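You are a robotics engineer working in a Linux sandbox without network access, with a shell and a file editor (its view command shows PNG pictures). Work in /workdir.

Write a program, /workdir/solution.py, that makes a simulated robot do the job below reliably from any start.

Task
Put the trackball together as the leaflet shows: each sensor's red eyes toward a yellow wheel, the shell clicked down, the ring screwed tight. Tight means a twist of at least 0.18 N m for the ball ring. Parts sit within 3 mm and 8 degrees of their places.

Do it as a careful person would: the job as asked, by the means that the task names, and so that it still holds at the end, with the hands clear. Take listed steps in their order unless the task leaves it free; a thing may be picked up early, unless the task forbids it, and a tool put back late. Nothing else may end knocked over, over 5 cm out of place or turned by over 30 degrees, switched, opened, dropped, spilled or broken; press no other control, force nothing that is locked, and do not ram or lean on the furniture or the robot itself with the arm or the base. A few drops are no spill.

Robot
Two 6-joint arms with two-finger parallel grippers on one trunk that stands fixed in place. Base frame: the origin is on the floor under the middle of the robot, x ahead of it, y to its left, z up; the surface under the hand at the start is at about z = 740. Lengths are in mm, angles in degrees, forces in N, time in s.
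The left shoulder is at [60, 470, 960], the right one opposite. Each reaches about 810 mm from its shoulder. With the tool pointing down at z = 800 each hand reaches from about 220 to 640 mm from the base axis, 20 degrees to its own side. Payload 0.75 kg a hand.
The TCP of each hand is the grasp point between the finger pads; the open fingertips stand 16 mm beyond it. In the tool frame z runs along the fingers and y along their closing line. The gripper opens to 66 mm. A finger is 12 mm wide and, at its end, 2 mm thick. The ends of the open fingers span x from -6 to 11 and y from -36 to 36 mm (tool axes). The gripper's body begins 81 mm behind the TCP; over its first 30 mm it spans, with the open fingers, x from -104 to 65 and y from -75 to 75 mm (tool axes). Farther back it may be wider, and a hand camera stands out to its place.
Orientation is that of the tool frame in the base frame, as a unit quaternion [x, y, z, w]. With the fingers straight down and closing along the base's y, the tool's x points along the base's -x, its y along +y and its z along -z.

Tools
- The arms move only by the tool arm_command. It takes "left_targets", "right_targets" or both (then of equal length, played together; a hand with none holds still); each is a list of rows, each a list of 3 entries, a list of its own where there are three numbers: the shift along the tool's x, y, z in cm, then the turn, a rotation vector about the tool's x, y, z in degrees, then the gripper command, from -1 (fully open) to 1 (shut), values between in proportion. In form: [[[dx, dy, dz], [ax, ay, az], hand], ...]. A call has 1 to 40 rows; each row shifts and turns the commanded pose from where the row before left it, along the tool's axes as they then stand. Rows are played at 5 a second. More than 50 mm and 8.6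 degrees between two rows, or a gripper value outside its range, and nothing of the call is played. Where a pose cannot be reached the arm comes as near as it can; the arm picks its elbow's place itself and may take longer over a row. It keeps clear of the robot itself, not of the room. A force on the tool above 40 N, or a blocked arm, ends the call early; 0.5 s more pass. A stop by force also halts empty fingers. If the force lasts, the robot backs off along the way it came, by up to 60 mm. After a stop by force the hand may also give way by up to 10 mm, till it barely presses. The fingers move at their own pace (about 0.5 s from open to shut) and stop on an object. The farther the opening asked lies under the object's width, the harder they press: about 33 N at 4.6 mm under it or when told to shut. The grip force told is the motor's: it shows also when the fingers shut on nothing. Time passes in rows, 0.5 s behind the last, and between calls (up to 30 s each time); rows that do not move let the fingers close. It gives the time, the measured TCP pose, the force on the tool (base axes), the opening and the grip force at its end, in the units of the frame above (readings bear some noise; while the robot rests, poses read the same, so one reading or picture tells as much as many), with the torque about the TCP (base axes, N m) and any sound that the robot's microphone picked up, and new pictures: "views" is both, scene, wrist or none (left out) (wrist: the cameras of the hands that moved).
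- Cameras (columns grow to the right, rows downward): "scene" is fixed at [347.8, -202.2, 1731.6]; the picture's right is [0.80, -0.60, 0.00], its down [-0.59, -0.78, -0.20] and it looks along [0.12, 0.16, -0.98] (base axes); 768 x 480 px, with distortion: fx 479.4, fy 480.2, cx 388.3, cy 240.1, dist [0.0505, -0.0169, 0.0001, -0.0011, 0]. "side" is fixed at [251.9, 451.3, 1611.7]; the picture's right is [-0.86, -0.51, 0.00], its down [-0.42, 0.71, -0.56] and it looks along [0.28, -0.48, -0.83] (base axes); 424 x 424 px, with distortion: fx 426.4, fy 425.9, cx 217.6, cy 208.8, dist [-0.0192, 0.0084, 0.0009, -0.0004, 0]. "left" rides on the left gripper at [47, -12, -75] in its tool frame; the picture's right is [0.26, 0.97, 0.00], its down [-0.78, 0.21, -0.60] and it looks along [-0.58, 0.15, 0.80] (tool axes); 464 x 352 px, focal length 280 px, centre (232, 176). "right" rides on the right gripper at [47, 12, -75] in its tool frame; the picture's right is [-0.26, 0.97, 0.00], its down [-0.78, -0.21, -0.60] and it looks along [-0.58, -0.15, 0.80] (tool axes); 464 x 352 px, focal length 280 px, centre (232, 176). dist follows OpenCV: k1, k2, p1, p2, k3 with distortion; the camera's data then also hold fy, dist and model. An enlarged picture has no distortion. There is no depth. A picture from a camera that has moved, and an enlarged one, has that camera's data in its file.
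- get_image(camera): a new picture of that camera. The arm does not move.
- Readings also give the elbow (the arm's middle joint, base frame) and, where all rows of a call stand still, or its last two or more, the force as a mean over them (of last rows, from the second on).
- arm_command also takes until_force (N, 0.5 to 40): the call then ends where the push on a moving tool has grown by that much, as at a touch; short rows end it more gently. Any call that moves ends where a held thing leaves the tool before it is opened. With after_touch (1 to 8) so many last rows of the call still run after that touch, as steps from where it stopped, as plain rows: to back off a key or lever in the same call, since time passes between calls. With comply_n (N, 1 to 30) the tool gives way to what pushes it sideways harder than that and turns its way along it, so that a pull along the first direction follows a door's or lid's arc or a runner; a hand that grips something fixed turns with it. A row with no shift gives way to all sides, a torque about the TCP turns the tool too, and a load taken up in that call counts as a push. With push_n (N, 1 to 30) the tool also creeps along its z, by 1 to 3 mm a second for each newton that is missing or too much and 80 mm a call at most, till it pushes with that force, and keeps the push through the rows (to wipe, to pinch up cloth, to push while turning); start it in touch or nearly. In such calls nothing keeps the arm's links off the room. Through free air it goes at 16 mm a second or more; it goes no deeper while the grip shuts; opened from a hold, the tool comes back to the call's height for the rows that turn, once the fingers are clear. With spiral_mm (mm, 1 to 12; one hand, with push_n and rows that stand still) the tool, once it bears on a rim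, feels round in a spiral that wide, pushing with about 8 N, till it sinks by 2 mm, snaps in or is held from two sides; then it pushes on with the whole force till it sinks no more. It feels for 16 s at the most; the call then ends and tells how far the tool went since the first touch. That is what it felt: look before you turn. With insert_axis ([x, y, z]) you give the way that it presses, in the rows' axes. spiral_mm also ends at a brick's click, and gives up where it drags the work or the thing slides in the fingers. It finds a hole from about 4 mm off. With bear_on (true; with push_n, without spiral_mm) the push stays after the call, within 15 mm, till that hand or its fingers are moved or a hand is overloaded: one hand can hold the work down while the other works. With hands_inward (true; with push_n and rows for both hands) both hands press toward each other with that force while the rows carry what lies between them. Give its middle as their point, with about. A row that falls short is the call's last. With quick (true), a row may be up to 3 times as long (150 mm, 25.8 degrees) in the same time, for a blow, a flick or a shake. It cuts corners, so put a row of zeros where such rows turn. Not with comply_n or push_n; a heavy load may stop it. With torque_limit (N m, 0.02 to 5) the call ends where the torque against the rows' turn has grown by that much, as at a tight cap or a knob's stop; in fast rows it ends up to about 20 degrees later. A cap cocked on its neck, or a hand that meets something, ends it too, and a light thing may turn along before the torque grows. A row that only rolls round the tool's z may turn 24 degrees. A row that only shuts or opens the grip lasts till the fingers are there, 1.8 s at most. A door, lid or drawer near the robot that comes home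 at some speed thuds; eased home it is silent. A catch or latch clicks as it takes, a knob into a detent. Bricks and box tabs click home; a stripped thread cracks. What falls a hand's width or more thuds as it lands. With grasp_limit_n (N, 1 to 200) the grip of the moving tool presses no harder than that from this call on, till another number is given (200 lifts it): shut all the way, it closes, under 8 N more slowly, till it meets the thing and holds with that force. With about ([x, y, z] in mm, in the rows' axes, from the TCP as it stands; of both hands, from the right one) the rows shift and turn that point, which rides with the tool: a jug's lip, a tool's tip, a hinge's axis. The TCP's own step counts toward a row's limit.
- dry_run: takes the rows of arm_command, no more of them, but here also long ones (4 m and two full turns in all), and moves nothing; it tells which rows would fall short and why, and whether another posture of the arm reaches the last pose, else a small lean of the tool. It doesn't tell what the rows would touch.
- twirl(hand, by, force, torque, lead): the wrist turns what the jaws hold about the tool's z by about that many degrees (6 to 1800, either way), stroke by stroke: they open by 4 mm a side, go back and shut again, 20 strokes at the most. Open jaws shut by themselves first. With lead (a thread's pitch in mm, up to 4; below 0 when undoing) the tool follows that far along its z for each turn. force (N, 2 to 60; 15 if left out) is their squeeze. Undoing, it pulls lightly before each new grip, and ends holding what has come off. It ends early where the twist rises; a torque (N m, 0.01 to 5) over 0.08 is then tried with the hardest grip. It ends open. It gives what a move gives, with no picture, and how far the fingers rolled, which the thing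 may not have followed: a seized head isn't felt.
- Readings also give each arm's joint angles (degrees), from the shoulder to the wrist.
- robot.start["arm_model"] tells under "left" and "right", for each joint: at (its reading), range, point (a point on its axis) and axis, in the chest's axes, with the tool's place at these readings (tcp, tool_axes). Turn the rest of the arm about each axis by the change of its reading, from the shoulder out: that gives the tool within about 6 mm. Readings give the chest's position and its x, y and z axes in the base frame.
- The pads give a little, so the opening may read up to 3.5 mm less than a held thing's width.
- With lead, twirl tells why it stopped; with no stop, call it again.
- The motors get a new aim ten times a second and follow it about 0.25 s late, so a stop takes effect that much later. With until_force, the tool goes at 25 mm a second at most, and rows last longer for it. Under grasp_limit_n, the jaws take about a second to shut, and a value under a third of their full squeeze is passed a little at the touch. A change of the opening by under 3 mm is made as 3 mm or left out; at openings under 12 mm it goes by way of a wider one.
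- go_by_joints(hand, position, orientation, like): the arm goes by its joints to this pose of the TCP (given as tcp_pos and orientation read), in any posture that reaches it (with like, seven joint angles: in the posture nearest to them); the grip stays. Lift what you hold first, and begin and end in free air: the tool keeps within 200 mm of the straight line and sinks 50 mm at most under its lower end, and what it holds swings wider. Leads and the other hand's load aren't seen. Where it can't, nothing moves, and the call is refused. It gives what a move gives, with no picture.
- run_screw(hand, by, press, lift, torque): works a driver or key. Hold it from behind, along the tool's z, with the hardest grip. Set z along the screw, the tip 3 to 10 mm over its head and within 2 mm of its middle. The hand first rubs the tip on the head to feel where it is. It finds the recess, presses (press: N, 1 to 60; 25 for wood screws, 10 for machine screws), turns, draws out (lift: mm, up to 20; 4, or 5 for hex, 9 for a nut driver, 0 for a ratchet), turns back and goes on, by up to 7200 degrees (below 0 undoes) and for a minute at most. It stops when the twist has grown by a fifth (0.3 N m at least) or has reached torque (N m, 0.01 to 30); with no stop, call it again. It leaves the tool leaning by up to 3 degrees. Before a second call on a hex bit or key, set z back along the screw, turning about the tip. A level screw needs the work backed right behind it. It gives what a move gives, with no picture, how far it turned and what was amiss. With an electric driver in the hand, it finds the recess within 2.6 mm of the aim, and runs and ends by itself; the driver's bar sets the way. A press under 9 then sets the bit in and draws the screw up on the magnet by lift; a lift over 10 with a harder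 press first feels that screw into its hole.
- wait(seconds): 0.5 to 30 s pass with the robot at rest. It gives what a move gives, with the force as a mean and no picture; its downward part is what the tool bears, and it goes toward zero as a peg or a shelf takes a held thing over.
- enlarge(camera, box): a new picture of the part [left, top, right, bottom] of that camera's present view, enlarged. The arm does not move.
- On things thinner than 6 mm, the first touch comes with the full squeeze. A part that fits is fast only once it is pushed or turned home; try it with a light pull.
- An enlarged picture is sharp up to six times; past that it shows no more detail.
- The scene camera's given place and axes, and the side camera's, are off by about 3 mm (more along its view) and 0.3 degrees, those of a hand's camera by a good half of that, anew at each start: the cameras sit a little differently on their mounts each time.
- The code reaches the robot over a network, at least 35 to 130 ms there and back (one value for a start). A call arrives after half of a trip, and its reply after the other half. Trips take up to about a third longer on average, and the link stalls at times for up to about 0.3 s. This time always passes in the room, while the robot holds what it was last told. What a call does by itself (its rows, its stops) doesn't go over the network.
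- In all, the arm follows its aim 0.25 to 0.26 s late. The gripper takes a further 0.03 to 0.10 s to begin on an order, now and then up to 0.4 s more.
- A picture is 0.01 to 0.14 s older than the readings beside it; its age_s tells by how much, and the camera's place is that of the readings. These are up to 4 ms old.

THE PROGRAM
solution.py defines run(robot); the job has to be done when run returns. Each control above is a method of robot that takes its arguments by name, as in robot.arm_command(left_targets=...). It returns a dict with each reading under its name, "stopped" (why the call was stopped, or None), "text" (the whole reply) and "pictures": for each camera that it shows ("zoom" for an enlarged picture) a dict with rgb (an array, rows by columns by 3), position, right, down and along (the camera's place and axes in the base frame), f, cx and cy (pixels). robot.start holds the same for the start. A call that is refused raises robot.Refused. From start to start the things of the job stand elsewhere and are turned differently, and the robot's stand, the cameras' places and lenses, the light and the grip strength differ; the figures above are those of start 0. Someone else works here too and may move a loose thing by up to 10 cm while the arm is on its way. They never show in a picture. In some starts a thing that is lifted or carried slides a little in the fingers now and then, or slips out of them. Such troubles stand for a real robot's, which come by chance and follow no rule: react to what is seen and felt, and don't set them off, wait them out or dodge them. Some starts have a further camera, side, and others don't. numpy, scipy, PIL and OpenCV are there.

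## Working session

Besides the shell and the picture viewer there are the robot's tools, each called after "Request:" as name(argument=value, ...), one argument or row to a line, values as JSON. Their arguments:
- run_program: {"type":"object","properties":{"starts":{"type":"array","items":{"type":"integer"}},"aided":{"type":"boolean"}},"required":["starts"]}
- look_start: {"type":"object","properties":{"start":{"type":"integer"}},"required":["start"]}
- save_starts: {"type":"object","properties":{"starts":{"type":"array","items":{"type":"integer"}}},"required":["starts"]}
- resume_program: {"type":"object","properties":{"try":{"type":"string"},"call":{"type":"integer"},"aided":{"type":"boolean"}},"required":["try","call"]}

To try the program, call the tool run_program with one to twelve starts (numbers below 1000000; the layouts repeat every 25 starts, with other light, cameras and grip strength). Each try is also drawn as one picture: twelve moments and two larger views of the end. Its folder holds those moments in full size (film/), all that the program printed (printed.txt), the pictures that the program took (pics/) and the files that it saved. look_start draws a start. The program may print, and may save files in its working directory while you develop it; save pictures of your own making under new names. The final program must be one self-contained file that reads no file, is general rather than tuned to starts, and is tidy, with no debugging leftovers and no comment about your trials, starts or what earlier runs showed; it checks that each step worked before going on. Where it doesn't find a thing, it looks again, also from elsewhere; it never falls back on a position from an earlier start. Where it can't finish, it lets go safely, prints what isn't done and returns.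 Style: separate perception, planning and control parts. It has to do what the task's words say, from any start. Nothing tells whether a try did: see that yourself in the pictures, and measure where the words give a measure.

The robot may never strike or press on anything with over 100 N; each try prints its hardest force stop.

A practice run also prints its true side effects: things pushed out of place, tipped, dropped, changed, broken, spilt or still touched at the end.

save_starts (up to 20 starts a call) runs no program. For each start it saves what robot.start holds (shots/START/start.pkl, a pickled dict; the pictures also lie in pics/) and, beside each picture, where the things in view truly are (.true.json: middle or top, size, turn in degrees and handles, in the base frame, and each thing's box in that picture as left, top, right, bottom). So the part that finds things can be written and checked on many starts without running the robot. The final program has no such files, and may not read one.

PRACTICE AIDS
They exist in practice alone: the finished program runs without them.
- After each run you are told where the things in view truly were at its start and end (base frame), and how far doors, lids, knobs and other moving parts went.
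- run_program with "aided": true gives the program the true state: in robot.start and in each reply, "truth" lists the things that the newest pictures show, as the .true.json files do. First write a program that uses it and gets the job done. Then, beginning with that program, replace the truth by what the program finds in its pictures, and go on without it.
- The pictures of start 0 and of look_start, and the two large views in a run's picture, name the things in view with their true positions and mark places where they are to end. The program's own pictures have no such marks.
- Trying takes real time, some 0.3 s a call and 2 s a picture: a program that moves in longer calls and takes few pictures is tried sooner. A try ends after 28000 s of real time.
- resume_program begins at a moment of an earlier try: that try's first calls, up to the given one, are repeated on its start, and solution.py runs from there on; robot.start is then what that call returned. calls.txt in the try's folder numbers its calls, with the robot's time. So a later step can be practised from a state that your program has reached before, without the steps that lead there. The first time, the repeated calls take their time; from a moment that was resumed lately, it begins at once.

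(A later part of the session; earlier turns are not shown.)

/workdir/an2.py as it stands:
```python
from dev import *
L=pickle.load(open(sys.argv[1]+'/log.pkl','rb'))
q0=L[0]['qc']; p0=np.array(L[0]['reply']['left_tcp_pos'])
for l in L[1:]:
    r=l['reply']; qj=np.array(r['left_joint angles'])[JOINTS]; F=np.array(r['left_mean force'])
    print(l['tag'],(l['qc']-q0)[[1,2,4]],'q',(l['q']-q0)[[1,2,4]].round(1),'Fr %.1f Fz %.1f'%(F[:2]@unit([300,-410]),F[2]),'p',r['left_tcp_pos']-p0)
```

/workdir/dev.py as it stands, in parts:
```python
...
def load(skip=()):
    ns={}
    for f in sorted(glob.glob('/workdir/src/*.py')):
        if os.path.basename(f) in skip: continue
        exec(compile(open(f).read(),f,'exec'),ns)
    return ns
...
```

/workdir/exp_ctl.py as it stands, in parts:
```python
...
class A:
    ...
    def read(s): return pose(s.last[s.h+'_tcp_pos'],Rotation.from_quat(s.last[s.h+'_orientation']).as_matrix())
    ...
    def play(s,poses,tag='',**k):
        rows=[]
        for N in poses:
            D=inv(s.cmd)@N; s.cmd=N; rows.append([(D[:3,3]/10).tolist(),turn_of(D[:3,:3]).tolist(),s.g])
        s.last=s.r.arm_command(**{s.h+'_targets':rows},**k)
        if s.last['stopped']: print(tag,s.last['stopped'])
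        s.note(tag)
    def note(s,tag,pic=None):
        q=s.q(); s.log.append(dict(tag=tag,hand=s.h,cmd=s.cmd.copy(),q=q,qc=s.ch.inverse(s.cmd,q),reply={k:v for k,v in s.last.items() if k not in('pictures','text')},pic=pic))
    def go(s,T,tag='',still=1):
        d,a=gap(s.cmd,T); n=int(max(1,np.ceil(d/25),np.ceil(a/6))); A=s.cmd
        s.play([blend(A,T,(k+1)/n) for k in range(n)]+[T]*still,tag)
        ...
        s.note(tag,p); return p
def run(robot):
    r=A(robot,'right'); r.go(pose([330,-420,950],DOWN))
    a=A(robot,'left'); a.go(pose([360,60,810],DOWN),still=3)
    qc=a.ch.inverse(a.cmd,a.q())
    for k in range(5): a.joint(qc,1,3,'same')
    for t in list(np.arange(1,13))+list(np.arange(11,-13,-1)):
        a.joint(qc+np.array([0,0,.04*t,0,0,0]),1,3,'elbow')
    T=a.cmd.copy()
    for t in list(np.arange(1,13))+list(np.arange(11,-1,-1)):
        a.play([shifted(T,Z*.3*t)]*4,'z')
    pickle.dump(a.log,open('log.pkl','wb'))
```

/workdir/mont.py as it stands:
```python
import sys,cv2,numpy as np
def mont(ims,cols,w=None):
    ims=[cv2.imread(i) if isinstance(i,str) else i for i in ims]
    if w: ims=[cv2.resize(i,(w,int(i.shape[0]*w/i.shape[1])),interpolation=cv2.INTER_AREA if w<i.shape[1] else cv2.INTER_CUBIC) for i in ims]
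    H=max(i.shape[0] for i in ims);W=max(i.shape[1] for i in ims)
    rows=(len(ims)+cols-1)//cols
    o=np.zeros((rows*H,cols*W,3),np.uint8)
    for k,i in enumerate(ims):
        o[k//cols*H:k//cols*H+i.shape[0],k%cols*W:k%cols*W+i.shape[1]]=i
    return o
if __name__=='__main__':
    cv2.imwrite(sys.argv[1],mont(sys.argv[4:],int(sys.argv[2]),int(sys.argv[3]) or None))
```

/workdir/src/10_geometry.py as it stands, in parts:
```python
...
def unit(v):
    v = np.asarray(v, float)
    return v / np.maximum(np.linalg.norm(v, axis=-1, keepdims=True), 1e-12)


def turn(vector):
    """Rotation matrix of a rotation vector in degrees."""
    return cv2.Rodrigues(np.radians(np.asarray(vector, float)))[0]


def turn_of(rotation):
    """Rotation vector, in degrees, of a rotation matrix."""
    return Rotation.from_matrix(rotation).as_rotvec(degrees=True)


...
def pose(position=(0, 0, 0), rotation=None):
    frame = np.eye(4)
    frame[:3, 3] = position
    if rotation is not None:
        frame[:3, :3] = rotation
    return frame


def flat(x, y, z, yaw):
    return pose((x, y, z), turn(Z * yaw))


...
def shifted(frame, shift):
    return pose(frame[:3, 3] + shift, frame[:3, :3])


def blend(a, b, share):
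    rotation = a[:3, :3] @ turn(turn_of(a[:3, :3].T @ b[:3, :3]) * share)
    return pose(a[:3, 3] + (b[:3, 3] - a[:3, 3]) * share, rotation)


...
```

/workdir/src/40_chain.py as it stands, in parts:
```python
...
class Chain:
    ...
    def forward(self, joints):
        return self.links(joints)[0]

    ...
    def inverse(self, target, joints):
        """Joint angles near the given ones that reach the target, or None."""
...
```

```bash
cd /workdir && python3 an2.py runs/010_start20
```

```text
same [-0.  0. -0.] q [-0.1 -0.5 -0. ] Fr 1.2 Fz 1.7 p [-0.1  0.  -0.2]
same [-0.  0. -0.] q [-0.1 -0.5  0. ] Fr 0.6 Fz 1.8 p [-0.3  0.1 -0.4]
same [-0.  0. -0.] q [-0.1 -0.3 -0.1] Fr 0.4 Fz 1.5 p [-0.6  0.3 -0.7]
same [-0.  0. -0.] q [-0.1 -0.3 -0.1] Fr 0.4 Fz 1.8 p [-0.7  0.3 -0.9]
same [-0.  0. -0.] q [-0.1 -0.2 -0.1] Fr 0.2 Fz 1.3 p [-0.9  0.4 -1.1]
elbow [-0.    0.04 -0.  ] q [-0.1 -0.2 -0.2] Fr -0.1 Fz 1.4 p [-1.   0.5 -1.2]
elbow [-0.    0.08 -0.  ] q [-0.2  0.  -0.3] Fr 2.8 Fz 1.2 p [-1.4  0.9 -1.7]
elbow [-0.    0.12 -0.  ] q [-0.1  0.1 -0.2] Fr 3.9 Fz 1.0 p [-1.8  1.3 -2.2]
elbow [-0.    0.16 -0.  ] q [-0.1  0.  -0.3] Fr 3.4 Fz 0.9 p [-1.7  1.2 -2.5]
elbow [-0.   0.2 -0. ] q [-0.1  0.1 -0.3] Fr 3.1 Fz 0.7 p [-1.8  1.3 -2.6]
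elbow [-0.    0.24 -0.  ] q [-0.  -0.   0.2] Fr -1.3 Fz 0.9 p [-2.7  2.3 -2.8]
elbow [-0.    0.28 -0.  ] q [-0.  -0.   0.2] Fr -4.6 Fz 0.8 p [-2.7  2.3 -2.8]
elbow [-0.    0.32 -0.  ] q [ 0.  -0.1  0.2] Fr -4.0 Fz 0.8 p [-2.7  2.2 -2.8]
elbow [-0.    0.36 -0.  ] q [ 0.  -0.   0.2] Fr -3.6 Fz 1.0 p [-2.8  2.2 -2.9]
elbow [-0.   0.4 -0. ] q [ 0.  -0.   0.2] Fr 1.2 Fz 1.0 p [-2.8  2.2 -3. ]
elbow [-0.    0.44 -0.  ] q [0.  0.  0.1] Fr 1.7 Fz 1.2 p [-2.9  2.3 -3.2]
elbow [-0.    0.48 -0.  ] q [ 0.1 -0.1  0.4] Fr 2.3 Fz 1.3 p [-3.   2.4 -3.3]
elbow [-0.    0.44 -0.  ] q [ 0.  -0.   0.3] Fr 1.9 Fz 1.3 p [-3.3  2.6 -3.3]
elbow [-0.   0.4 -0. ] q [ 0.  -0.   0.3] Fr 1.3 Fz 1.2 p [-3.3  2.6 -3.4]
elbow [-0.    0.36 -0.  ] q [0.  0.  0.3] Fr 1.4 Fz 0.8 p [-3.4  2.7 -3.5]
elbow [-0.    0.32 -0.  ] q [-0.   0.1  0.2] Fr -0.9 Fz 0.1 p [-3.5  2.8 -3.5]
elbow [-0.    0.28 -0.  ] q [0.  0.  0.4] Fr -4.0 Fz 0.5 p [-3.6  3.1 -3.5]
elbow [-0.    0.24 -0.  ] q [ 0.1 -0.   0.5] Fr -3.9 Fz 0.1 p [-3.5  3.  -3.5]
elbow [-0.   0.2 -0. ] q [ 0.  -0.   0.4] Fr -6.1 Fz 0.1 p [-3.6  3.1 -3.4]
elbow [-0.    0.16 -0.  ] q [ 0.  -0.   0.1] Fr -1.0 Fz 0.2 p [-2.8  2.2 -3.4]
elbow [-0.    0.12 -0.  ] q [ 0.  -0.   0.1] Fr -1.9 Fz 0.5 p [-2.8  2.2 -3.4]
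elbow [-0.    0.08 -0.  ] q [ 0.1 -0.1  0.2] Fr -1.7 Fz 0.2 p [-2.8  2.1 -3.4]
elbow [-0.    0.04 -0.  ] q [ 0.  -0.   0.2] Fr -7.3 Fz 0.4 p [-2.8  2.2 -3.3]
elbow [-0. -0.  0.] q [ 0.  -0.1  0.3] Fr -7.1 Fz 0.3 p [-3.   2.4 -3.1]
elbow [ 0.   -0.04  0.  ] q [ 0.1 -0.1  0.3] Fr -6.3 Fz 0.3 p [-2.9  2.2 -3. ]
elbow [ 0.   -0.08  0.  ] q [ 0.1 -0.2  0.4] Fr -5.8 Fz 0.1 p [-2.8  2.1 -2.9]
elbow [-0.   -0.12 -0.  ] q [ 0.1 -0.3  0.4] Fr -5.3 Fz 0.0 p [-2.7  1.9 -3.2]
elbow [-0.   -0.16  0.  ] q [ 0.1 -0.3  0.4] Fr -6.0 Fz 0.3 p [-2.7  1.9 -3.1]
elbow [-0.  -0.2  0. ] q [ 0.1 -0.3  0.4] Fr -6.0 Fz -0.1 p [-2.7  1.8 -3. ]
elbow [-0.   -0.24 -0.  ] q [ 0.1 -0.5  0.6] Fr -7.4 Fz 0.6 p [-2.2  1.1 -1.7]
elbow [-0.   -0.28 -0.  ] q [ 0.1 -0.6  0.6] Fr -6.5 Fz 0.5 p [-2.2  0.9 -1.7]
elbow [-0.   -0.32  0.  ] q [ 0.  -0.4  0.2] Fr -1.3 Fz 0.6 p [-1.7  0.5 -1.5]
elbow [ 0.   -0.36  0.  ] q [ 0.1 -0.5  0.4] Fr -6.1 Fz 0.1 p [-1.8  0.6 -1.4]
elbow [ 0.  -0.4  0. ] q [ 0.1 -0.6  0.4] Fr -6.0 Fz 0.3 p [-1.7  0.4 -1.3]
elbow [ 0.   -0.44  0.  ] q [ 0.1 -0.6  0.5] Fr -5.5 Fz -0.1 p [-1.6  0.2 -1.2]
elbow [ 0.   -0.48  0.  ] q [ 0.1 -0.6  0.4] Fr -6.7 Fz 0.0 p [-1.7  0.3 -1.1]
z [-0.03 -0.49  0.04] q [ 0.2 -0.8  0.7] Fr -6.3 Fz -0.0 p [-1.6  0.4 -0.9]
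z [-0.06 -0.5   0.08] q [ 0.2 -0.9  0.8] Fr -5.4 Fz -0.3 p [-1.5  0.2 -0.8]
z [-0.08 -0.51  0.12] q [ 0.1 -0.7  0.5] Fr -4.6 Fz -0.2 p [-1.4  0.1 -0.7]
z [-0.11 -0.52  0.16] q [ 0.1 -0.8  0.6] Fr -4.8 Fz -0.4 p [-1.3 -0.1 -0.5]
z [-0.14 -0.53  0.19] q [ 0.2 -1.   0.9] Fr -4.9 Fz -0.7 p [-1.4  0.  -0.4]
z [-0.17 -0.55  0.23] q [ 0.2 -0.9  0.8] Fr -4.9 Fz -0.2 p [-1.5 -0.1 -0.3]
z [-0.2  -0.56  0.27] q [ 0.1 -0.9  0.7] Fr -4.2 Fz -0.1 p [-1.4 -0.3 -0.2]
z [-0.22 -0.57  0.31] q [ 0.1 -0.9  0.7] Fr -1.7 Fz -0.6 p [-1.4 -0.4 -0.1]
z [-0.25 -0.58  0.35] q [ 0.1 -0.9  0.7] Fr 1.9 Fz -0.2 p [-1.4 -0.4 -0.1]
z [-0.28 -0.59  0.39] q [ 0.1 -0.9  0.7] Fr 2.5 Fz -0.6 p [-1.4 -0.4  0. ]
z [-0.31 -0.6   0.43] q [ 0.1 -0.9  0.9] Fr -2.1 Fz -1.1 p [-1.6  0.   0.1]
z [-0.33 -0.61  0.47] q [ 0.1 -1.   0.9] Fr -1.9 Fz -1.1 p [-1.6 -0.1  0.2]
z [-0.31 -0.6   0.43] q [ 0.1 -1.   1. ] Fr -1.8 Fz -0.8 p [-1.7 -0.3  0.4]
z [-0.28 -0.59  0.39] q [ 0.1 -1.   0.9] Fr -1.7 Fz -1.1 p [-1.7 -0.4  0.5]
z [-0.25 -0.58  0.35] q [ 0.1 -1.   0.9] Fr -0.4 Fz 0.2 p [-1.6 -0.5  0.6]
z [-0.22 -0.57  0.31] q [ 0.1 -1.   0.9] Fr -0.3 Fz 0.5 p [-1.6 -0.5  0.6]
z [-0.2  -0.56  0.27] q [ 0.1 -1.   0.9] Fr -0.1 Fz 0.3 p [-1.6 -0.6  0.6]
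z [-0.17 -0.55  0.23] q [ 0.1 -1.1  1. ] Fr -0.2 Fz 0.3 p [-1.6 -0.6  0.7]
z [-0.14 -0.53  0.19] q [ 0.1 -1.1  1. ] Fr -0.2 Fz 0.5 p [-1.5 -0.6  0.7]
z [-0.11 -0.52  0.16] q [ 0.1 -1.   0.9] Fr -1.5 Fz 0.3 p [-1.4 -0.8  0.7]
z [-0.08 -0.51  0.12] q [ 0.2 -1.1  0.9] Fr -1.6 Fz 0.7 p [-1.4 -1.1  0.6]
z [-0.06 -0.5   0.08] q [ 0.2 -1.1  0.9] Fr -1.3 Fz 0.5 p [-1.3 -1.1  0.6]
z [-0.03 -0.49  0.04] q [ 0.1 -1.1  0.8] Fr -1.4 Fz 0.8 p [-1.3 -1.1  0.6]
z [-0.   -0.48 -0.  ] q [ 0.2 -1.   0.5] Fr 1.0 Fz 0.6 p [-1.  -1.6  0.3]
```

```bash
cd /workdir && python3 - <<'E'
s=open('exp_ctl.py').read()
s=s[:s.index('def run(robot)')]+'''
def fine(a,T,relax=True,gain=.6,tag='fine'):
    q=a.q(); qt=a.ch.inverse(T,q); dq=qt-q
    s=np.clip(dq/.06,-1,1); lead=a.sag+s*a.D
    n=int(np.clip(np.ceil(gap(a.read(),T)[0]/3),1,10))
    P=[a.ch.forward(q+lead+dq*k/n) for k in range(0 if n>1 else 1,n+1)]
    P+=[P[-1]]*2
    if relax: P+=[a.ch.forward(qt+a.sag)]
    a.play(P,tag); q1=a.q(); a.log[-1].update(qt=qt,q0=q,lead=lead,T=T)
    moved=(np.abs(s)>.9)
    a.sag=a.sag+gain*moved*(qt-q1)
    return a.read()[:3,3]-T[:3,3]
def run(robot):
    r=A(robot,'right'); r.go(pose([330,-420,950],DOWN))
    a=A(robot,'left'); a.D=np.array([.35,.75,.4,.18,.22,.3]); a.sag=np.array([0,-.65,.55,0,-.35,-.1]); C=np.array([320,30,800.]); a.go(pose(C,DOWN),still=3)
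    rng=np.random.default_rng(0); e=unit([260,-440,0]); Rm=np.array([e,np.cross(Z,e),Z])
    for k in range(14):
        T=pose(C+rng.uniform(-6,6,3),DOWN@turn(rng.uniform(-1,1,3))); 
        print(*[(Rm@fine(a,T,relax=k<9)).round(1) for i in range(4)],'down',(Rm@fine(a,shifted(T,-4*Z),relax=k<9,tag='down')).round(1))
    print(a.sag)
    pickle.dump(a.log,open('log.pkl','wb'))
'''
open('exp_ctl.py','w').write(s)
E
```

```text
(no output)
```

Request:
run_program(
  starts=[20],
)

```text
start 20: the program ran to its end; ended at 115 s after 72 calls; force stops 0; side effects: none; picture: runs/011_start20/film.png
truly, at the start (base frame, mm): trackball base middle [439.0, 23.0, 752.0], turned -171.0 degrees; encoder roller middle [469.0, 116.0, 748.0], turned -2.0 degrees; sensor board middle [577.0, 166.0, 762.0], turned -93.0 degrees; encoder roller middle [552.0, 396.0, 748.0], turned -52.0 degrees; sensor board middle [503.0, 170.0, 762.0], turned -93.0 degrees; idler roller middle [520.0, 234.0, 756.0], turned -75.0 degrees; tracker ball middle [544.0, -283.0, 773.0], turned -102.0 degrees; trackball shell middle [497.0, -147.0, 766.0], turned -15.0 degrees; ball ring middle [454.0, -308.0, 753.0], turned 167.0 degrees; shell holder middle [524.0, -205.0, 754.0], turned -102.0 degrees; roller holder middle [548.0, 220.0, 754.0], turned -93.0 degrees
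truly, at the end (base frame, mm): trackball base middle [439.0, 23.0, 752.0], turned -171.0 degrees; encoder roller middle [469.0, 116.0, 748.0], turned -2.0 degrees; sensor board middle [577.0, 166.0, 762.0], turned -93.0 degrees; encoder roller middle [552.0, 396.0, 748.0], turned -52.0 degrees; sensor board middle [503.0, 170.0, 762.0], turned -93.0 degrees; idler roller middle [520.0, 234.0, 756.0], turned -75.0 degrees; tracker ball middle [544.0, -283.0, 773.0], turned -102.0 degrees; trackball shell middle [497.0, -147.0, 766.0], turned -15.0 degrees; ball ring middle [454.0, -308.0, 753.0], turned 167.0 degrees; roller holder middle [548.0, 220.0, 754.0], turned -93.0 degrees; shell holder middle [524.0, -205.0, 754.0], turned -102.0 degrees
[-0.1  1.7  1.4] [-0.7  0.1  1.3] [-0.2  0.  -1.2] [-1.1  0.2 -0.9] down [1.1 0.1 0.6]
[-0.6 -0.4 -0.2] [ 0.3 -0.2  0.9] [-1.7 -0.2 -0.5] [ 3.3 -0.3  2.3] down [-1.  -0.3 -0.7]
[ 0.5 -0.5 -0.2] [-1.8  0.1 -0.8] [1.4 0.1 0.5] [-0.4 -0.1 -0.7] down [ 1.5 -0.2  0.6]
[-0.2  1.5 -1.8] [ 0.8 -1.1  1. ] [-1.  -0.7  0.8] [-0.5  0.   1.2] down [ 1.9  0.2 -0.8]
[-1.1 -1.4 -1.2] [ 0.   2.  -1.5] [-1.7 -1.5 -0.2] [1.4 0.6 2.2] down [-0.7 -0.5 -0.1]
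[ 1.8  0.7 -1.3] [-0.4  0.8 -1.3] [ 0.2 -1.   0.1] [-0.5 -0.  -0.2] down [ 1.4 -0.2  1.2]
[-1.1  0.3 -0.8] [0.8 0.2 0.6] [1.2 0.1 1.1] [-2.2 -0.1 -1.2] down [ 1.1 -0.1  3. ]
[ 0.8  0.9 -0.6] [-0.9 -2.3 -1.1] [ 0.5 -0.6  0.2] [-0.2  0.2 -0.5] down [-1.2 -0.7  0.3]
[-1.5  0.8 -3.5] [0.6 0.6 1.8] [ 0.3 -0.2  0.6] [0.4 0.7 0.7] down [-0.3 -0.3  0.8]
[0.1 1.1 0.4] [-0.4 -0.3 -0.2] [-0.6 -0.3 -0.2] [-0.5 -0.2 -0.2] down [0.9 0.8 0.7]
[-0.3 -1.3  0.2] [ 1.1 -0.5  0.2] [ 0.3  0.5 -1.7] [-2.  -0.4 -0.8] down [1.2 0.5 0.5]
[-1.1 -0.1  0.5] [1.8 0.1 0.5] [-1.6  0.   0.4] [1.3 0.5 0.9] down [ 0.1 -0.3 -0.1]
[ 0.1 -0.2 -0.9] [-0.   0.  -0.3] [-0.5 -0.9  0.4] [-0.4 -0.2  0.6] down [-0.3 -0.3 -0.9]
[1.1 2.2 0.3] [-0.2 -1.2  0.2] [-0.7 -0.  -0.1] [ 0.4 -0.1 -0.1] down [-0.2  0.   0.5]
[ 0.02 -0.43  0.27  0.22  0.01 -0.18]
```

```bash
cd /workdir && python3 - <<'E'
s=open('exp_ctl.py').read()
s=s[:s.index('def run(robot)')]+'''
def run(robot):
    a=A(robot,'left'); C=np.array([520,470,850.]); a.go(pose([330,300,950],DOWN)); a.go(pose(C,DOWN),still=3)
    for t in (1,-.8,.6,-.4,.2,0): a.play([pose(C+t*np.array([8,5,10]),DOWN)]*2)
    robot.wait(seconds=20)
    for name,f,ks in (('pitch',lambda k:pose(C,DOWN@turn(Y*.05*k)),list(range(0,17))+list(range(15,-1,-1))),('x',lambda k:pose(C+X*.15*k,DOWN),list(range(0,17))+list(range(15,-1,-1)))):
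        F=[];W=[];P=[]
        for k in ks:
            a.play([f(k)]*3,name); F.append(a.last['left_mean force'][0]); W.append(a.q()[4]); P.append(a.read()[0,3]-520)
        print(name,'F',*np.round(F,1)); print('q5',*np.round(np.array(W)-W[0],1)); print('x',*np.round(P,1))
    pickle.dump(a.log,open('log.pkl','wb'))
'''
open('exp_ctl.py','w').write(s)
E
```

```text
(no output)
```

Request:
run_program(
  starts=[20],
)

```text
start 20: the program ran to its end; ended at 110 s after 75 calls; force stops 0; side effects: none; picture: runs/012_start20/film.png
truly, at the start (base frame, mm): trackball base middle [439.0, 23.0, 752.0], turned -171.0 degrees; encoder roller middle [469.0, 116.0, 748.0], turned -2.0 degrees; sensor board middle [577.0, 166.0, 762.0], turned -93.0 degrees; encoder roller middle [552.0, 396.0, 748.0], turned -52.0 degrees; sensor board middle [503.0, 170.0, 762.0], turned -93.0 degrees; idler roller middle [520.0, 234.0, 756.0], turned -75.0 degrees; tracker ball middle [544.0, -283.0, 773.0], turned -102.0 degrees; trackball shell middle [497.0, -147.0, 766.0], turned -15.0 degrees; ball ring middle [454.0, -308.0, 753.0], turned 167.0 degrees; shell holder middle [524.0, -205.0, 754.0], turned -102.0 degrees; roller holder middle [548.0, 220.0, 754.0], turned -93.0 degrees
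truly, at the end (base frame, mm): trackball base middle [439.0, 23.0, 752.0], turned -171.0 degrees; encoder roller middle [469.0, 116.0, 748.0], turned -2.0 degrees; sensor board middle [577.0, 166.0, 762.0], turned -93.0 degrees; encoder roller middle [552.0, 396.0, 748.0], turned -52.0 degrees; sensor board middle [503.0, 170.0, 762.0], turned -93.0 degrees; idler roller middle [520.0, 234.0, 756.0], turned -75.0 degrees; tracker ball middle [544.0, -283.0, 773.0], turned -102.0 degrees; trackball shell middle [497.0, -147.0, 766.0], turned -15.0 degrees; ball ring middle [454.0, -308.0, 753.0], turned 167.0 degrees; roller holder middle [548.0, 220.0, 754.0], turned -93.0 degrees; shell holder middle [524.0, -205.0, 754.0], turned -102.0 degrees; folded orange t-shirt middle [534.0, 896.0, 769.0], turned -89.0 degrees; folded orange t-shirt middle [539.0, 902.0, 750.0], turned -91.0 degrees
pitch F -0.8 2.2 1.9 1.9 1.8 1.8 -1.7 0.0 -0.0 0.2 -1.4 -5.2 -5.0 -4.5 -4.6 -5.5 -4.6 -4.5 -5.0 -4.6 -4.0 -3.9 -4.1 0.7 1.3 1.0 1.3 0.6 1.0 2.8 2.9 2.8 4.8
q5 0.0 0.0 -0.0 -0.0 -0.0 -0.1 0.1 0.2 0.2 0.2 0.7 0.7 0.7 0.6 0.7 0.7 0.8 0.8 0.8 0.8 0.8 0.8 0.9 0.6 0.6 0.6 0.6 0.6 0.6 0.4 0.4 0.4 0.1
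x -0.4 -0.4 -0.4 -0.5 -0.5 -0.6 -1.1 -1.4 -1.4 -1.5 -2.7 -2.7 -2.6 -2.5 -3.0 -2.9 -2.7 -2.7 -2.5 -2.4 -2.3 -2.2 -2.0 -1.1 -1.2 -1.2 -1.2 -1.2 -1.2 -0.5 -0.6 -0.7 0.0
x F 4.7 4.3 2.6 2.1 -0.5 -1.6 -1.7 -1.3 -1.6 -1.0 -2.5 -2.3 -2.2 -2.1 -2.1 -6.8 -6.9 -6.2 -5.8 -5.4 -3.6 -3.2 1.2 1.3 1.2 1.2 1.4 0.8 1.0 4.5 4.5 2.7 2.0
q5 0.0 -0.0 -0.0 -0.1 -0.1 -0.1 -0.0 -0.0 -0.0 -0.0 0.0 0.0 0.0 0.0 0.0 0.1 0.1 0.1 0.2 0.0 0.0 0.1 0.1 0.0 0.0 0.2 0.2 0.2 0.1 -0.0 -0.0 -0.1 -0.1
x -0.1 -0.3 -0.3 -0.4 -0.4 -0.4 -0.3 -0.3 -0.3 -0.2 -0.2 -0.1 0.0 0.0 0.1 0.0 0.2 0.4 0.5 0.7 0.8 0.9 0.9 0.8 0.8 0.7 0.7 0.7 0.6 0.1 0.0 -0.1 -0.2
```

```bash
cd /workdir && python3 - <<'E'
s=open('exp_ctl.py').read()
s=s.replace("a.play([f(k)]*3,name)","a.play([f(k)@flat(0,0,0,.5),f(k)@flat(0,0,0,-.5)]+[f(k)]*4,name)")
open('exp_ctl.py','w').write(s)
E
```

```text
(no output)
```

Request:
run_program(
  starts=[20],
)

```text
start 20: the program ran to its end; ended at 149 s after 75 calls; force stops 0; side effects: none; picture: runs/013_start20/film.png
truly, at the start (base frame, mm): trackball base middle [439.0, 23.0, 752.0], turned -171.0 degrees; encoder roller middle [469.0, 116.0, 748.0], turned -2.0 degrees; sensor board middle [577.0, 166.0, 762.0], turned -93.0 degrees; encoder roller middle [552.0, 396.0, 748.0], turned -52.0 degrees; sensor board middle [503.0, 170.0, 762.0], turned -93.0 degrees; idler roller middle [520.0, 234.0, 756.0], turned -75.0 degrees; tracker ball middle [544.0, -283.0, 773.0], turned -102.0 degrees; trackball shell middle [497.0, -147.0, 766.0], turned -15.0 degrees; ball ring middle [454.0, -308.0, 753.0], turned 167.0 degrees; shell holder middle [524.0, -205.0, 754.0], turned -102.0 degrees; roller holder middle [548.0, 220.0, 754.0], turned -93.0 degrees
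truly, at the end (base frame, mm): trackball base middle [439.0, 23.0, 752.0], turned -171.0 degrees; encoder roller middle [469.0, 116.0, 748.0], turned -2.0 degrees; sensor board middle [577.0, 166.0, 762.0], turned -93.0 degrees; encoder roller middle [552.0, 396.0, 748.0], turned -52.0 degrees; sensor board middle [503.0, 170.0, 762.0], turned -93.0 degrees; idler roller middle [520.0, 234.0, 756.0], turned -75.0 degrees; tracker ball middle [544.0, -283.0, 773.0], turned -102.0 degrees; trackball shell middle [497.0, -147.0, 766.0], turned -15.0 degrees; ball ring middle [454.0, -308.0, 753.0], turned 167.0 degrees; roller holder middle [548.0, 220.0, 754.0], turned -93.0 degrees; shell holder middle [524.0, -205.0, 754.0], turned -102.0 degrees; folded orange t-shirt middle [534.0, 896.0, 769.0], turned -89.0 degrees; folded orange t-shirt middle [539.0, 902.0, 750.0], turned -91.0 degrees
pitch F 2.4 2.3 0.2 4.1 -3.8 -3.2 0.8 -2.9 -2.6 -2.5 0.3 -6.8 -0.5 -2.9 -2.8 -7.1 -2.8 -2.1 -1.7 2.3 0.2 0.5 -1.5 -1.2 1.9 1.7 2.6 -2.7 -2.0 2.0 3.6 1.5 1.1
q5 0.0 -0.0 0.2 -0.1 0.2 0.3 0.3 0.7 0.6 0.6 0.5 0.8 0.8 0.9 0.9 1.3 1.1 1.1 1.1 0.7 0.7 0.7 0.6 0.8 0.4 0.6 0.3 0.5 0.7 0.6 0.2 0.2 0.1
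x -0.5 -0.6 -1.7 -0.1 -1.6 -2.1 -1.9 -2.8 -2.5 -2.3 -1.1 -2.8 -1.9 -2.6 -2.3 -2.0 -1.7 -1.6 -1.6 0.3 0.2 -0.5 -0.6 -0.7 -0.4 -0.6 -0.2 -0.9 -1.6 -1.4 -0.4 -1.5 -1.3
x F 4.6 1.8 0.4 1.6 1.6 1.8 0.6 -2.7 0.8 -6.2 -1.8 -2.9 -2.8 -2.9 0.7 -5.0 -0.9 -0.6 -1.8 -2.7 -2.2 2.7 3.9 1.0 3.3 -1.7 0.9 5.5 4.9 5.8 3.8 3.2 3.0
q5 0.0 -0.0 -0.0 -0.0 0.0 -0.1 -0.1 -0.1 -0.2 0.4 0.2 0.3 0.3 0.2 0.1 0.1 0.0 0.0 0.3 0.4 0.4 0.2 -0.2 0.1 0.0 0.2 0.1 -0.0 -0.1 -0.3 -0.3 -0.3 -0.3
x -1.1 -1.1 -1.1 -1.1 -1.1 -1.1 -1.0 -0.9 -0.4 -1.6 -1.4 -1.3 -1.1 -0.7 -0.4 -0.3 0.3 0.3 0.3 -0.2 -0.2 0.7 1.0 -0.3 0.3 -0.8 -0.6 0.2 0.0 -0.7 -0.8 -0.9 -1.0
```

```bash
cd /workdir && python3 - <<'E'
s=open('exp_ctl.py').read()
s=s[:s.index('def run(robot)')]+'''
def run(robot):
    a=A(robot,'left'); C=np.array([520,470,850.]); a.go(pose([330,300,950],DOWN)); a.go(pose(C,DOWN),still=3)
    for t in (1,-.8,.6,-.4,.2,0): a.play([pose(C+t*np.array([8,5,10]),DOWN)]*2)
    robot.wait(seconds=20); T=pose(C,DOWN)
    def series(name,f,ks):
        F=[];W=[];P=[];t=a.last['time_s']
        for k in ks:
            f(k); a.note(name); F.append(a.last['left_mean force'][0]); W.append(a.q()[4]); P.append(a.read()[0,3]-520)
        print(name,round(a.last['time_s']-t),'s F',*np.round(F,1)); print('q5',*np.round(np.array(W)-W[0],1)); print('x',*np.round(P,1))
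    series('roll',lambda k:a.play([T@flat(0,0,0,.6*(k%2))]*4),range(14))
    series('roll5',lambda k:a.play([T@flat(0,0,0,5*(k%2))]*4),range(14))
    series('y',lambda k:a.play([shifted(T,Y*2*(k%2))]*4),range(14))
    def gj(T):
        robot.go_by_joints(hand='left',position=T[:3,3].tolist(),orientation=Rotation.from_matrix(T[:3,:3]).as_quat().tolist()); a.last=robot.wait(seconds=.6)
    series('gj pitch',lambda k:gj(pose(C,DOWN@turn(Y*.05*k))),list(range(0,17))+list(range(15,-1,-1)))
    series('gj roll',lambda k:gj(T@flat(0,0,0,.6*(k%2))),range(14))
    pickle.dump(a.log,open('log.pkl','wb'))
'''
open('exp_ctl.py','w').write(s)
E
```

```text
(no output)
```

Request:
run_program(
  starts=[20],
)

```text
start 20: the program ran to its end; ended at 181 s after 145 calls; force stops 0; side effects: none; picture: runs/014_start20/film.png
truly, at the start (base frame, mm): trackball base middle [439.0, 23.0, 752.0], turned -171.0 degrees; encoder roller middle [469.0, 116.0, 748.0], turned -2.0 degrees; sensor board middle [577.0, 166.0, 762.0], turned -93.0 degrees; encoder roller middle [552.0, 396.0, 748.0], turned -52.0 degrees; sensor board middle [503.0, 170.0, 762.0], turned -93.0 degrees; idler roller middle [520.0, 234.0, 756.0], turned -75.0 degrees; tracker ball middle [544.0, -283.0, 773.0], turned -102.0 degrees; trackball shell middle [497.0, -147.0, 766.0], turned -15.0 degrees; ball ring middle [454.0, -308.0, 753.0], turned 167.0 degrees; shell holder middle [524.0, -205.0, 754.0], turned -102.0 degrees; roller holder middle [548.0, 220.0, 754.0], turned -93.0 degrees
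truly, at the end (base frame, mm): trackball base middle [439.0, 23.0, 752.0], turned -171.0 degrees; encoder roller middle [469.0, 116.0, 748.0], turned -2.0 degrees; sensor board middle [577.0, 166.0, 762.0], turned -93.0 degrees; encoder roller middle [552.0, 396.0, 748.0], turned -52.0 degrees; sensor board middle [503.0, 170.0, 762.0], turned -93.0 degrees; idler roller middle [520.0, 234.0, 756.0], turned -75.0 degrees; tracker ball middle [544.0, -283.0, 773.0], turned -102.0 degrees; trackball shell middle [497.0, -147.0, 766.0], turned -15.0 degrees; ball ring middle [454.0, -308.0, 753.0], turned 167.0 degrees; roller holder middle [548.0, 220.0, 754.0], turned -93.0 degrees; shell holder middle [524.0, -205.0, 754.0], turned -102.0 degrees; folded orange t-shirt middle [534.0, 896.0, 769.0], turned -89.0 degrees; folded orange t-shirt middle [539.0, 902.0, 750.0], turned -91.0 degrees
roll 40 s F -0.6 4.9 2.4 3.7 1.1 2.1 3.4 4.5 2.0 4.6 1.2 4.7 -0.3 0.8
q5 0.0 -0.2 -0.3 -0.4 -0.2 -0.3 -0.3 -0.4 -0.3 -0.5 -0.4 -0.5 -0.2 -0.2
x -0.8 -0.1 -0.7 -0.2 -0.3 -1.0 -0.9 -0.4 -1.0 -0.5 -1.1 -0.6 -2.1 -1.9
roll5 19 s F 0.6 -0.7 2.2 3.1 -0.1 -0.6 -4.5 -3.7 -1.5 0.4 3.4 3.8 -2.8 2.6
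q5 0.0 0.2 -0.2 -0.1 -0.1 -0.0 0.3 0.2 0.2 0.3 -0.1 -0.2 0.1 0.0
x -1.8 -1.8 -0.9 -0.7 -1.4 -1.3 -2.4 -2.2 -1.7 -1.6 -0.5 -0.2 -1.6 -1.3
y 19 s F -1.0 0.1 -1.7 -0.5 -1.5 0.2 -0.5 0.4 -1.2 0.8 -1.6 -0.1 -1.6 0.6
q5 0.0 -0.1 -0.1 0.0 0.0 0.0 0.1 0.1 0.1 0.1 0.1 0.1 0.1 0.1
x -1.5 -1.5 -1.4 -1.5 -1.5 -1.5 -1.4 -1.4 -1.4 -1.4 -1.4 -1.4 -1.3 -1.3
gj pitch 64 s F -0.2 -0.5 -0.5 -0.8 -4.4 -4.4 -3.9 -3.5 -3.2 -2.9 -7.3 -6.1 -5.6 -5.3 -4.9 -4.0 -4.0 -3.6 -3.2 -3.0 -2.7 -2.7 -2.5 -2.5 4.1 1.7 1.5 1.5 1.4 0.8 0.8 0.7 0.8
q5 0.0 -0.0 0.1 0.1 0.3 0.4 0.3 0.4 0.3 0.3 1.3 1.4 1.4 1.4 1.4 1.4 1.4 1.4 1.4 1.4 1.4 1.4 1.4 1.4 1.0 1.0 1.0 0.9 0.9 0.9 0.9 0.9 0.9
x -3.1 -3.2 -3.2 -3.3 -4.6 -4.5 -4.5 -4.4 -4.4 -4.4 -5.2 -4.9 -4.8 -4.7 -4.6 -4.5 -4.4 -4.3 -4.3 -4.2 -4.2 -4.2 -4.2 -4.1 -3.5 -3.6 -3.7 -3.8 -4.0 -4.0 -4.1 -4.1 -4.2
gj roll 27 s F 0.6 2.1 4.9 4.3 4.0 3.3 3.0 2.9 2.6 2.2 1.9 1.9 1.9 1.6
q5 0.0 -0.2 -0.6 -0.6 -0.7 -0.7 -0.8 -0.6 -0.6 -0.6 -0.6 -0.7 -0.7 -0.7
x -4.2 -3.5 -3.1 -3.3 -3.5 -3.6 -3.8 -3.9 -4.0 -4.1 -4.1 -4.4 -4.4 -4.5
```

```bash
cd /workdir && python3 - <<'E'
s=open('exp_ctl.py').read()
i=s.index("    series('roll',")
s=s[:i]+'''    series('z',lambda k:a.play([shifted(T,-Z*2*k)]*3),list(range(0,14))+list(range(12,-1,-1)))
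    series('zz',lambda k:a.play([shifted(T,-Z*3*(k%2))]*3),range(14))
    series('xx',lambda k:a.play([shifted(T,X*1.2*(k%2))]*3),range(14))
    series('x',lambda k:a.play([shifted(T,X*1.5*k)]*3),list(range(0,10))+list(range(8,-1,-1)))
    series('yy',lambda k:a.play([shifted(T,Y*20*(k%2))]*3),range(14))
    series('pp',lambda k:a.play([T@pose((0,0,0),turn(Y*.6*(k%2)))]*3),range(14))
    pickle.dump(a.log,open('log.pkl','wb'))
'''
open('exp_ctl.py','w').write(s)
E
```

```text
(no output)
```

Request:
run_program(
  starts=[20],
)

```text
start 20: the program ran to its end; ended at 152 s after 111 calls; force stops 0; side effects: none; picture: runs/015_start20/film.png
truly, at the start (base frame, mm): trackball base middle [439.0, 23.0, 752.0], turned -171.0 degrees; encoder roller middle [469.0, 116.0, 748.0], turned -2.0 degrees; sensor board middle [577.0, 166.0, 762.0], turned -93.0 degrees; encoder roller middle [552.0, 396.0, 748.0], turned -52.0 degrees; sensor board middle [503.0, 170.0, 762.0], turned -93.0 degrees; idler roller middle [520.0, 234.0, 756.0], turned -75.0 degrees; tracker ball middle [544.0, -283.0, 773.0], turned -102.0 degrees; trackball shell middle [497.0, -147.0, 766.0], turned -15.0 degrees; ball ring middle [454.0, -308.0, 753.0], turned 167.0 degrees; shell holder middle [524.0, -205.0, 754.0], turned -102.0 degrees; roller holder middle [548.0, 220.0, 754.0], turned -93.0 degrees
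truly, at the end (base frame, mm): trackball base middle [439.0, 23.0, 752.0], turned -171.0 degrees; encoder roller middle [469.0, 116.0, 748.0], turned -2.0 degrees; sensor board middle [577.0, 166.0, 762.0], turned -93.0 degrees; encoder roller middle [552.0, 396.0, 748.0], turned -52.0 degrees; sensor board middle [503.0, 170.0, 762.0], turned -93.0 degrees; idler roller middle [520.0, 234.0, 756.0], turned -75.0 degrees; tracker ball middle [544.0, -283.0, 773.0], turned -102.0 degrees; trackball shell middle [497.0, -147.0, 766.0], turned -15.0 degrees; ball ring middle [454.0, -308.0, 753.0], turned 167.0 degrees; roller holder middle [548.0, 220.0, 754.0], turned -93.0 degrees; shell holder middle [524.0, -205.0, 754.0], turned -102.0 degrees; folded orange t-shirt middle [534.0, 896.0, 769.0], turned -89.0 degrees; folded orange t-shirt middle [539.0, 902.0, 750.0], turned -91.0 degrees
z 52 s F 0.3 1.7 1.8 1.0 0.6 1.0 -0.5 0.4 0.1 -0.3 -0.8 -0.1 -0.4 0.4 -3.1 -3.0 -2.9 -1.3 -1.7 0.8 -1.1 1.2 0.6 1.7 0.8 0.8 0.9
q5 0.0 -0.1 -0.5 -0.8 -1.1 -1.4 -1.6 -1.9 -2.4 -2.5 -2.8 -3.0 -3.3 -3.7 -3.3 -3.1 -2.9 -2.6 -2.3 -2.1 -1.8 -1.6 -1.1 -0.9 -0.4 -0.4 -0.1
x -0.7 0.1 0.8 1.0 0.8 0.7 0.5 0.3 0.0 0.1 0.1 0.4 0.7 0.8 -0.4 -1.4 -2.0 -2.7 -4.0 -4.4 -4.2 -4.7 -5.3 -5.3 -5.3 -5.4 -5.4
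zz 16 s F 0.7 3.6 2.7 2.3 -0.1 0.7 1.3 0.3 0.7 0.8 1.3 1.9 1.1 1.6
q5 0.0 -0.3 -0.0 -0.2 -0.1 -0.2 -0.0 -0.1 0.1 -0.3 0.0 -0.2 -0.1 -0.1
x -5.2 -4.0 -4.4 -3.2 -4.3 -3.3 -3.8 -3.3 -4.0 -2.7 -3.3 -2.5 -3.2 -2.6
xx 16 s F 1.4 -1.0 3.0 -0.1 -0.6 -0.7 1.0 -1.9 0.8 -2.8 0.0 -4.2 -0.0 -3.6
q5 0.0 0.2 0.0 0.1 0.1 0.1 -0.0 0.0 0.1 0.2 0.1 0.1 0.2 0.3
x -2.9 -3.1 -2.9 -2.9 -2.7 -2.7 -2.6 -2.5 -2.3 -2.0 -1.8 -1.7 -1.6 -1.7
x 22 s F 0.8 -1.7 -4.3 -6.5 -8.0 -7.8 -8.4 -8.0 -8.2 -8.4 -4.9 3.2 5.5 6.1 8.2 9.4 9.6 9.6 9.0
q5 0.0 0.0 0.2 0.4 0.5 0.7 0.9 1.0 1.4 1.6 1.6 1.5 1.1 1.0 0.7 0.4 0.3 0.3 0.0
x -1.6 -1.5 -1.6 1.4 3.7 4.9 6.5 7.3 9.5 11.0 11.2 11.3 8.2 7.2 4.4 2.7 1.5 0.2 -1.2
yy 16 s F 9.3 8.6 5.7 6.9 8.5 5.9 4.8 5.7 8.4 5.8 4.4 3.6 7.2 2.1
q5 0.0 -0.1 -0.1 -0.1 -0.2 -0.1 -0.1 -0.0 -0.1 -0.2 -0.0 -0.1 0.0 -0.1
x -1.3 -1.9 -1.6 -1.8 -1.9 -2.3 -1.9 -2.3 -2.3 -2.6 -2.1 -2.4 -2.0 -2.6
pp 16 s F 8.3 0.5 -0.5 -0.2 -0.2 0.5 0.2 1.8 -0.2 -2.7 5.6 -1.8 4.6 -3.8
q5 0.0 0.4 0.5 0.4 0.4 0.5 0.5 0.4 0.4 0.7 -0.1 0.7 0.1 0.9
x -2.6 -4.4 -4.2 -4.1 -3.9 -3.8 -3.7 -3.6 -3.3 -4.1 -1.3 -4.2 -1.5 -3.7
```

```bash
cd /workdir && python3 - <<'E'
s=open('exp_ctl.py').read()
s=s[:s.index('def run(robot)')]+'''
def run(robot):
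    r=A(robot,'right'); r.go(pose([330,-420,950],DOWN))
    a=A(robot,'left'); C=np.array([320,30,800.]); a.go(pose(C,DOWN),still=3); T=pose(C,DOWN); e=unit([260,-440,0]); t=np.cross(Z,e); Rm=np.array([e,t,Z])
    def series(name,f,n=10):
        P=[]
        for k in range(n): f(k); P.append(Rm@(a.read()[:3,3]-C))
        P=np.array(P); print(name,'mean',P.mean(0),'sd',P.std(0),'radial',*P[:,0].round(1))
    def path(pre,step):
        b=shifted(T,26*Z-5*e-10*t); m=shifted(T,8*Z); n=int(20/step)
        return pre(b)+[blend(b,m,k/n) for k in range(1,n+1)]+[blend(m,T,k/int(8/step)) for k in range(1,int(8/step)+1)]
    series('plain2',lambda k:a.play(path(lambda b:[b]*2,2)))
    series('noisy2',lambda k:a.play(path(lambda b:[b@pose((0,0,0),turn([2,2,3.]))]+[b],2)))
    series('noisy4',lambda k:a.play(path(lambda b:[b@pose((0,0,0),turn([2,2,3.]))]+[b],4)))
    series('noisy1',lambda k:a.play(path(lambda b:[b@pose((0,0,0),turn([2,2,3.]))]+[b],1)))
    pickle.dump(a.log,open('log.pkl','wb'))
'''
open('exp_ctl.py','w').write(s)
E
```

```text
(no output)
```

Request:
run_program(
  starts=[20],
)

```text
start 20: the program ran to its end; ended at 171 s after 42 calls; force stops 0; side effects: none; picture: runs/016_start20/film.png
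truly, at the start (base frame, mm): trackball base middle [439.0, 23.0, 752.0], turned -171.0 degrees; encoder roller middle [469.0, 116.0, 748.0], turned -2.0 degrees; sensor board middle [577.0, 166.0, 762.0], turned -93.0 degrees; encoder roller middle [552.0, 396.0, 748.0], turned -52.0 degrees; sensor board middle [503.0, 170.0, 762.0], turned -93.0 degrees; idler roller middle [520.0, 234.0, 756.0], turned -75.0 degrees; tracker ball middle [544.0, -283.0, 773.0], turned -102.0 degrees; trackball shell middle [497.0, -147.0, 766.0], turned -15.0 degrees; ball ring middle [454.0, -308.0, 753.0], turned 167.0 degrees; shell holder middle [524.0, -205.0, 754.0], turned -102.0 degrees; roller holder middle [548.0, 220.0, 754.0], turned -93.0 degrees
truly, at the end (base frame, mm): trackball base middle [439.0, 23.0, 752.0], turned -171.0 degrees; encoder roller middle [469.0, 116.0, 748.0], turned -2.0 degrees; sensor board middle [577.0, 166.0, 762.0], turned -93.0 degrees; encoder roller middle [552.0, 396.0, 748.0], turned -52.0 degrees; sensor board middle [503.0, 170.0, 762.0], turned -93.0 degrees; idler roller middle [520.0, 234.0, 756.0], turned -75.0 degrees; tracker ball middle [544.0, -283.0, 773.0], turned -102.0 degrees; trackball shell middle [497.0, -147.0, 766.0], turned -15.0 degrees; ball ring middle [454.0, -308.0, 753.0], turned 167.0 degrees; roller holder middle [548.0, 220.0, 754.0], turned -93.0 degrees; shell holder middle [524.0, -205.0, 754.0], turned -102.0 degrees
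plain2 mean [-0.53 -2.38  4.56] sd [0.57 0.38 0.86] radial -0.1 -0.4 -0.3 -0.0 -0.1 -1.0 0.0 -1.6 -0.3 -1.4
noisy2 mean [-3.77 -3.63  4.03] sd [0.66 0.45 0.56] radial -3.4 -2.8 -3.4 -3.5 -2.8 -4.1 -4.6 -4.6 -4.6 -4.0
noisy4 mean [-6.54 -4.08  3.94] sd [0.65 0.41 1.01] radial -6.0 -5.9 -6.9 -6.9 -5.0 -6.7 -6.7 -6.8 -6.8 -7.5
noisy1 mean [-1.06 -2.91  4.33] sd [3.18 0.92 0.68] radial -6.5 -5.1 -3.2 -1.7 -1.6 -1.3 0.2 2.6 2.4 3.7
```

```bash
cd /workdir && python3 - <<'E'
from dev import *
L=pickle.load(open('runs/016_start20/log.pkl','rb'))
e=unit([260,-440,0]); t=np.cross(Z,e); Rm=np.array([e,t,Z]); 
for l in L[1:]:
    r=l['reply']; R=Rotation.from_quat(r['left_orientation']).as_matrix()
    print((Rm@(r['left_tcp_pos']-l['cmd'][:3,3])).round(1),(Rm@turn_of(R@DOWN.T)).round(1),(Rm@r['left_ft_force']).round(0),r['time_s'])
E
head -c 1500 runs/016_start20/calls.txt
```

```text
[-0.1 -2.1  3.6] [0.2 0.  0. ] [-8. -0.  1.] 9.5
[-0.4 -1.7  3.6] [0.1 0.1 0. ] [-8. -1.  2.] 13.3
[-0.3 -2.3  3.9] [0.1 0.1 0. ] [-8. -1.  2.] 17.1
[-0.  -2.2  4.8] [ 0.1 -0.3  0. ] [-6. -1.  1.] 20.9
[-0.1 -2.   4.8] [ 0.  -0.2  0. ] [-5.  0.  2.] 24.6
[-1.  -2.5  4.1] [ 0.  -0.2  0. ] [-5. -0.  2.] 28.4
[ 0.  -2.9  5.4] [ 0.  -0.4  0. ] [-2. -1.  2.] 32.2
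[-1.6 -2.9  4.1] [ 0.1 -0.1  0. ] [-6. -1.  3.] 35.9
[-0.3 -2.6  6.5] [ 0.1 -0.5  0. ] [-2. -0.  2.] 39.7
[-1.4 -2.6  4.8] [ 0.1 -0.3  0. ] [-3. -1.  2.] 43.5
[-3.4 -3.1  3.3] [-0.1 -0.1  0.1] [-7. -0.  2.] 47.2
[-2.8 -3.6  4.7] [ 0.2 -0.4  0. ] [-5. -1.  2.] 51.0
[-3.4 -2.9  3.4] [ 0.2 -0.1  0.2] [-8.  0.  2.] 54.8
[-3.5 -3.3  4. ] [-0.1 -0.1  0.2] [-6. -2.  3.] 58.6
[-2.8 -4.3  5. ] [-0.  -0.3  0.1] [-4. -0.  2.] 62.3
[-4.1 -3.5  3.7] [-0.1  0.1  0. ] [-7. -1.  2.] 66.1
[-4.6 -3.6  3.9] [ 0.1 -0.2  0. ] [-6. -1.  2.] 69.9
[-4.6 -4.2  3.6] [-0.1 -0.1  0.1] [-7. -0.  2.] 73.7
[-4.6 -4.1  4. ] [ 0.1 -0.3 -0.2] [-5. -2.  2.] 77.5
[-4.  -3.8  4.7] [ 0.  -0.4  0.1] [-4. -0.  2.] 81.2
[-6.  -4.1  3.4] [-0.2 -0.  -0.2] [-7. -1.  2.] 83.7
[-5.9 -3.6  4.1] [-0.1 -0.2  0.3] [-6. -0.  2.] 86.0
[-6.9 -4.2  2.3] [0.4 0.2 0. ] [-10.   0.   2.] 88.4
[-6.9 -4.   2.5] [ 0.1 -0.1  0. ] [-7. -0.  2.] 90.8
[-5.  -4.2  5.4] [ 0.1 -0.6  0. ] [-2.  0.  2.] 93.2
[-6.7 -3.5  3.5] [ 0.1 -0.1 -0.2] [-6. -0.  2.] 95.5
[-6.7 -3.7  3.9] [-0.1 -0.1  0.2] [-5. -0.  2.] 97.9
[-6.8 -4.9  4.1] [-0.1 -0.1  0.1] [-6. -2.  2.] 100.3
[-6.8 -4.2  5.3] [ 0.2 -0.4  0.2] [-6. -1.  3.] 102.6
[-7.5 -4.5  4.9] [-0.1 -0.4  0. ] [-5. -0.  3.] 105.0
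[-6.5 -4.4  3.9] [ 0.  -0.2  0.1] [-6. -0.  2.] 111.6
[-5.1 -3.9  4.5] [-0.  -0.5  0.2] [-5.  0.  2.] 118.1
[-3.2 -3.7  5.1] [ 0.1 -0.3  0.1] [-3. -1.  2.] 124.7
[-1.7 -3.5  4.7] [ 0.2 -0.4  0.1] [-2. -0.  2.] 131.3
[-1.6 -3.   4.4] [-0.1 -0.4 -0.1] [-5. -1.  2.] 137.8
[-1.3 -3.   3.2] [-0.1  0.1  0.3] [-6. -1.  1.] 144.4
[ 0.2 -2.2  4.1] [-0.  -0.3  0.1] [-5.  0.  2.] 151.2
[ 2.6 -2.3  5.7] [ 0.2 -0.5  0.2] [-1.  0.  3.] 157.8
[ 2.4 -1.8  3.9] [-0.  -0.3 -0.3] [-6. -1.  2.] 164.3
[ 3.7 -1.4  3.8] [ 0.3 -0.2  0. ] [-5. -1.  2.] 170.9
1 2.8 s arm_command
2 5.8 s arm_command
3 9.5 s arm_command
4 13.3 s arm_command
5 17.1 s arm_command
6 20.9 s arm_command
7 24.6 s arm_command
8 28.4 s arm_command
9 32.2 s arm_command
10 35.9 s arm_command
11 39.7 s arm_command
12 43.5 s arm_command
13 47.2 s arm_command
14 51.0 s arm_command
15 54.8 s arm_command
16 58.6 s arm_command
17 62.3 s arm_command
18 66.1 s arm_command
19 69.9 s arm_command
20 73.7 s arm_command
21 77.5 s arm_command
22 81.2 s arm_command
23 83.7 s arm_command
24 86.0 s arm_command
25 88.4 s arm_command
26 90.8 s arm_command
27 93.2 s arm_command
28 95.5 s arm_command
29 97.9 s arm_command
30 100.3 s arm_command
31 102.6 s arm_command
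32 105.0 s arm_command
33 111.6 s arm_command
34 118.1 s arm_command
35 124.7 s arm_command
36 131.3 s arm_command
37 137.8 s arm_command
38 144.4 s arm_command
39 151.2 s arm_command
40 157.8 s arm_command
41 164.3 s arm_command
42 170.9 s arm_command
```

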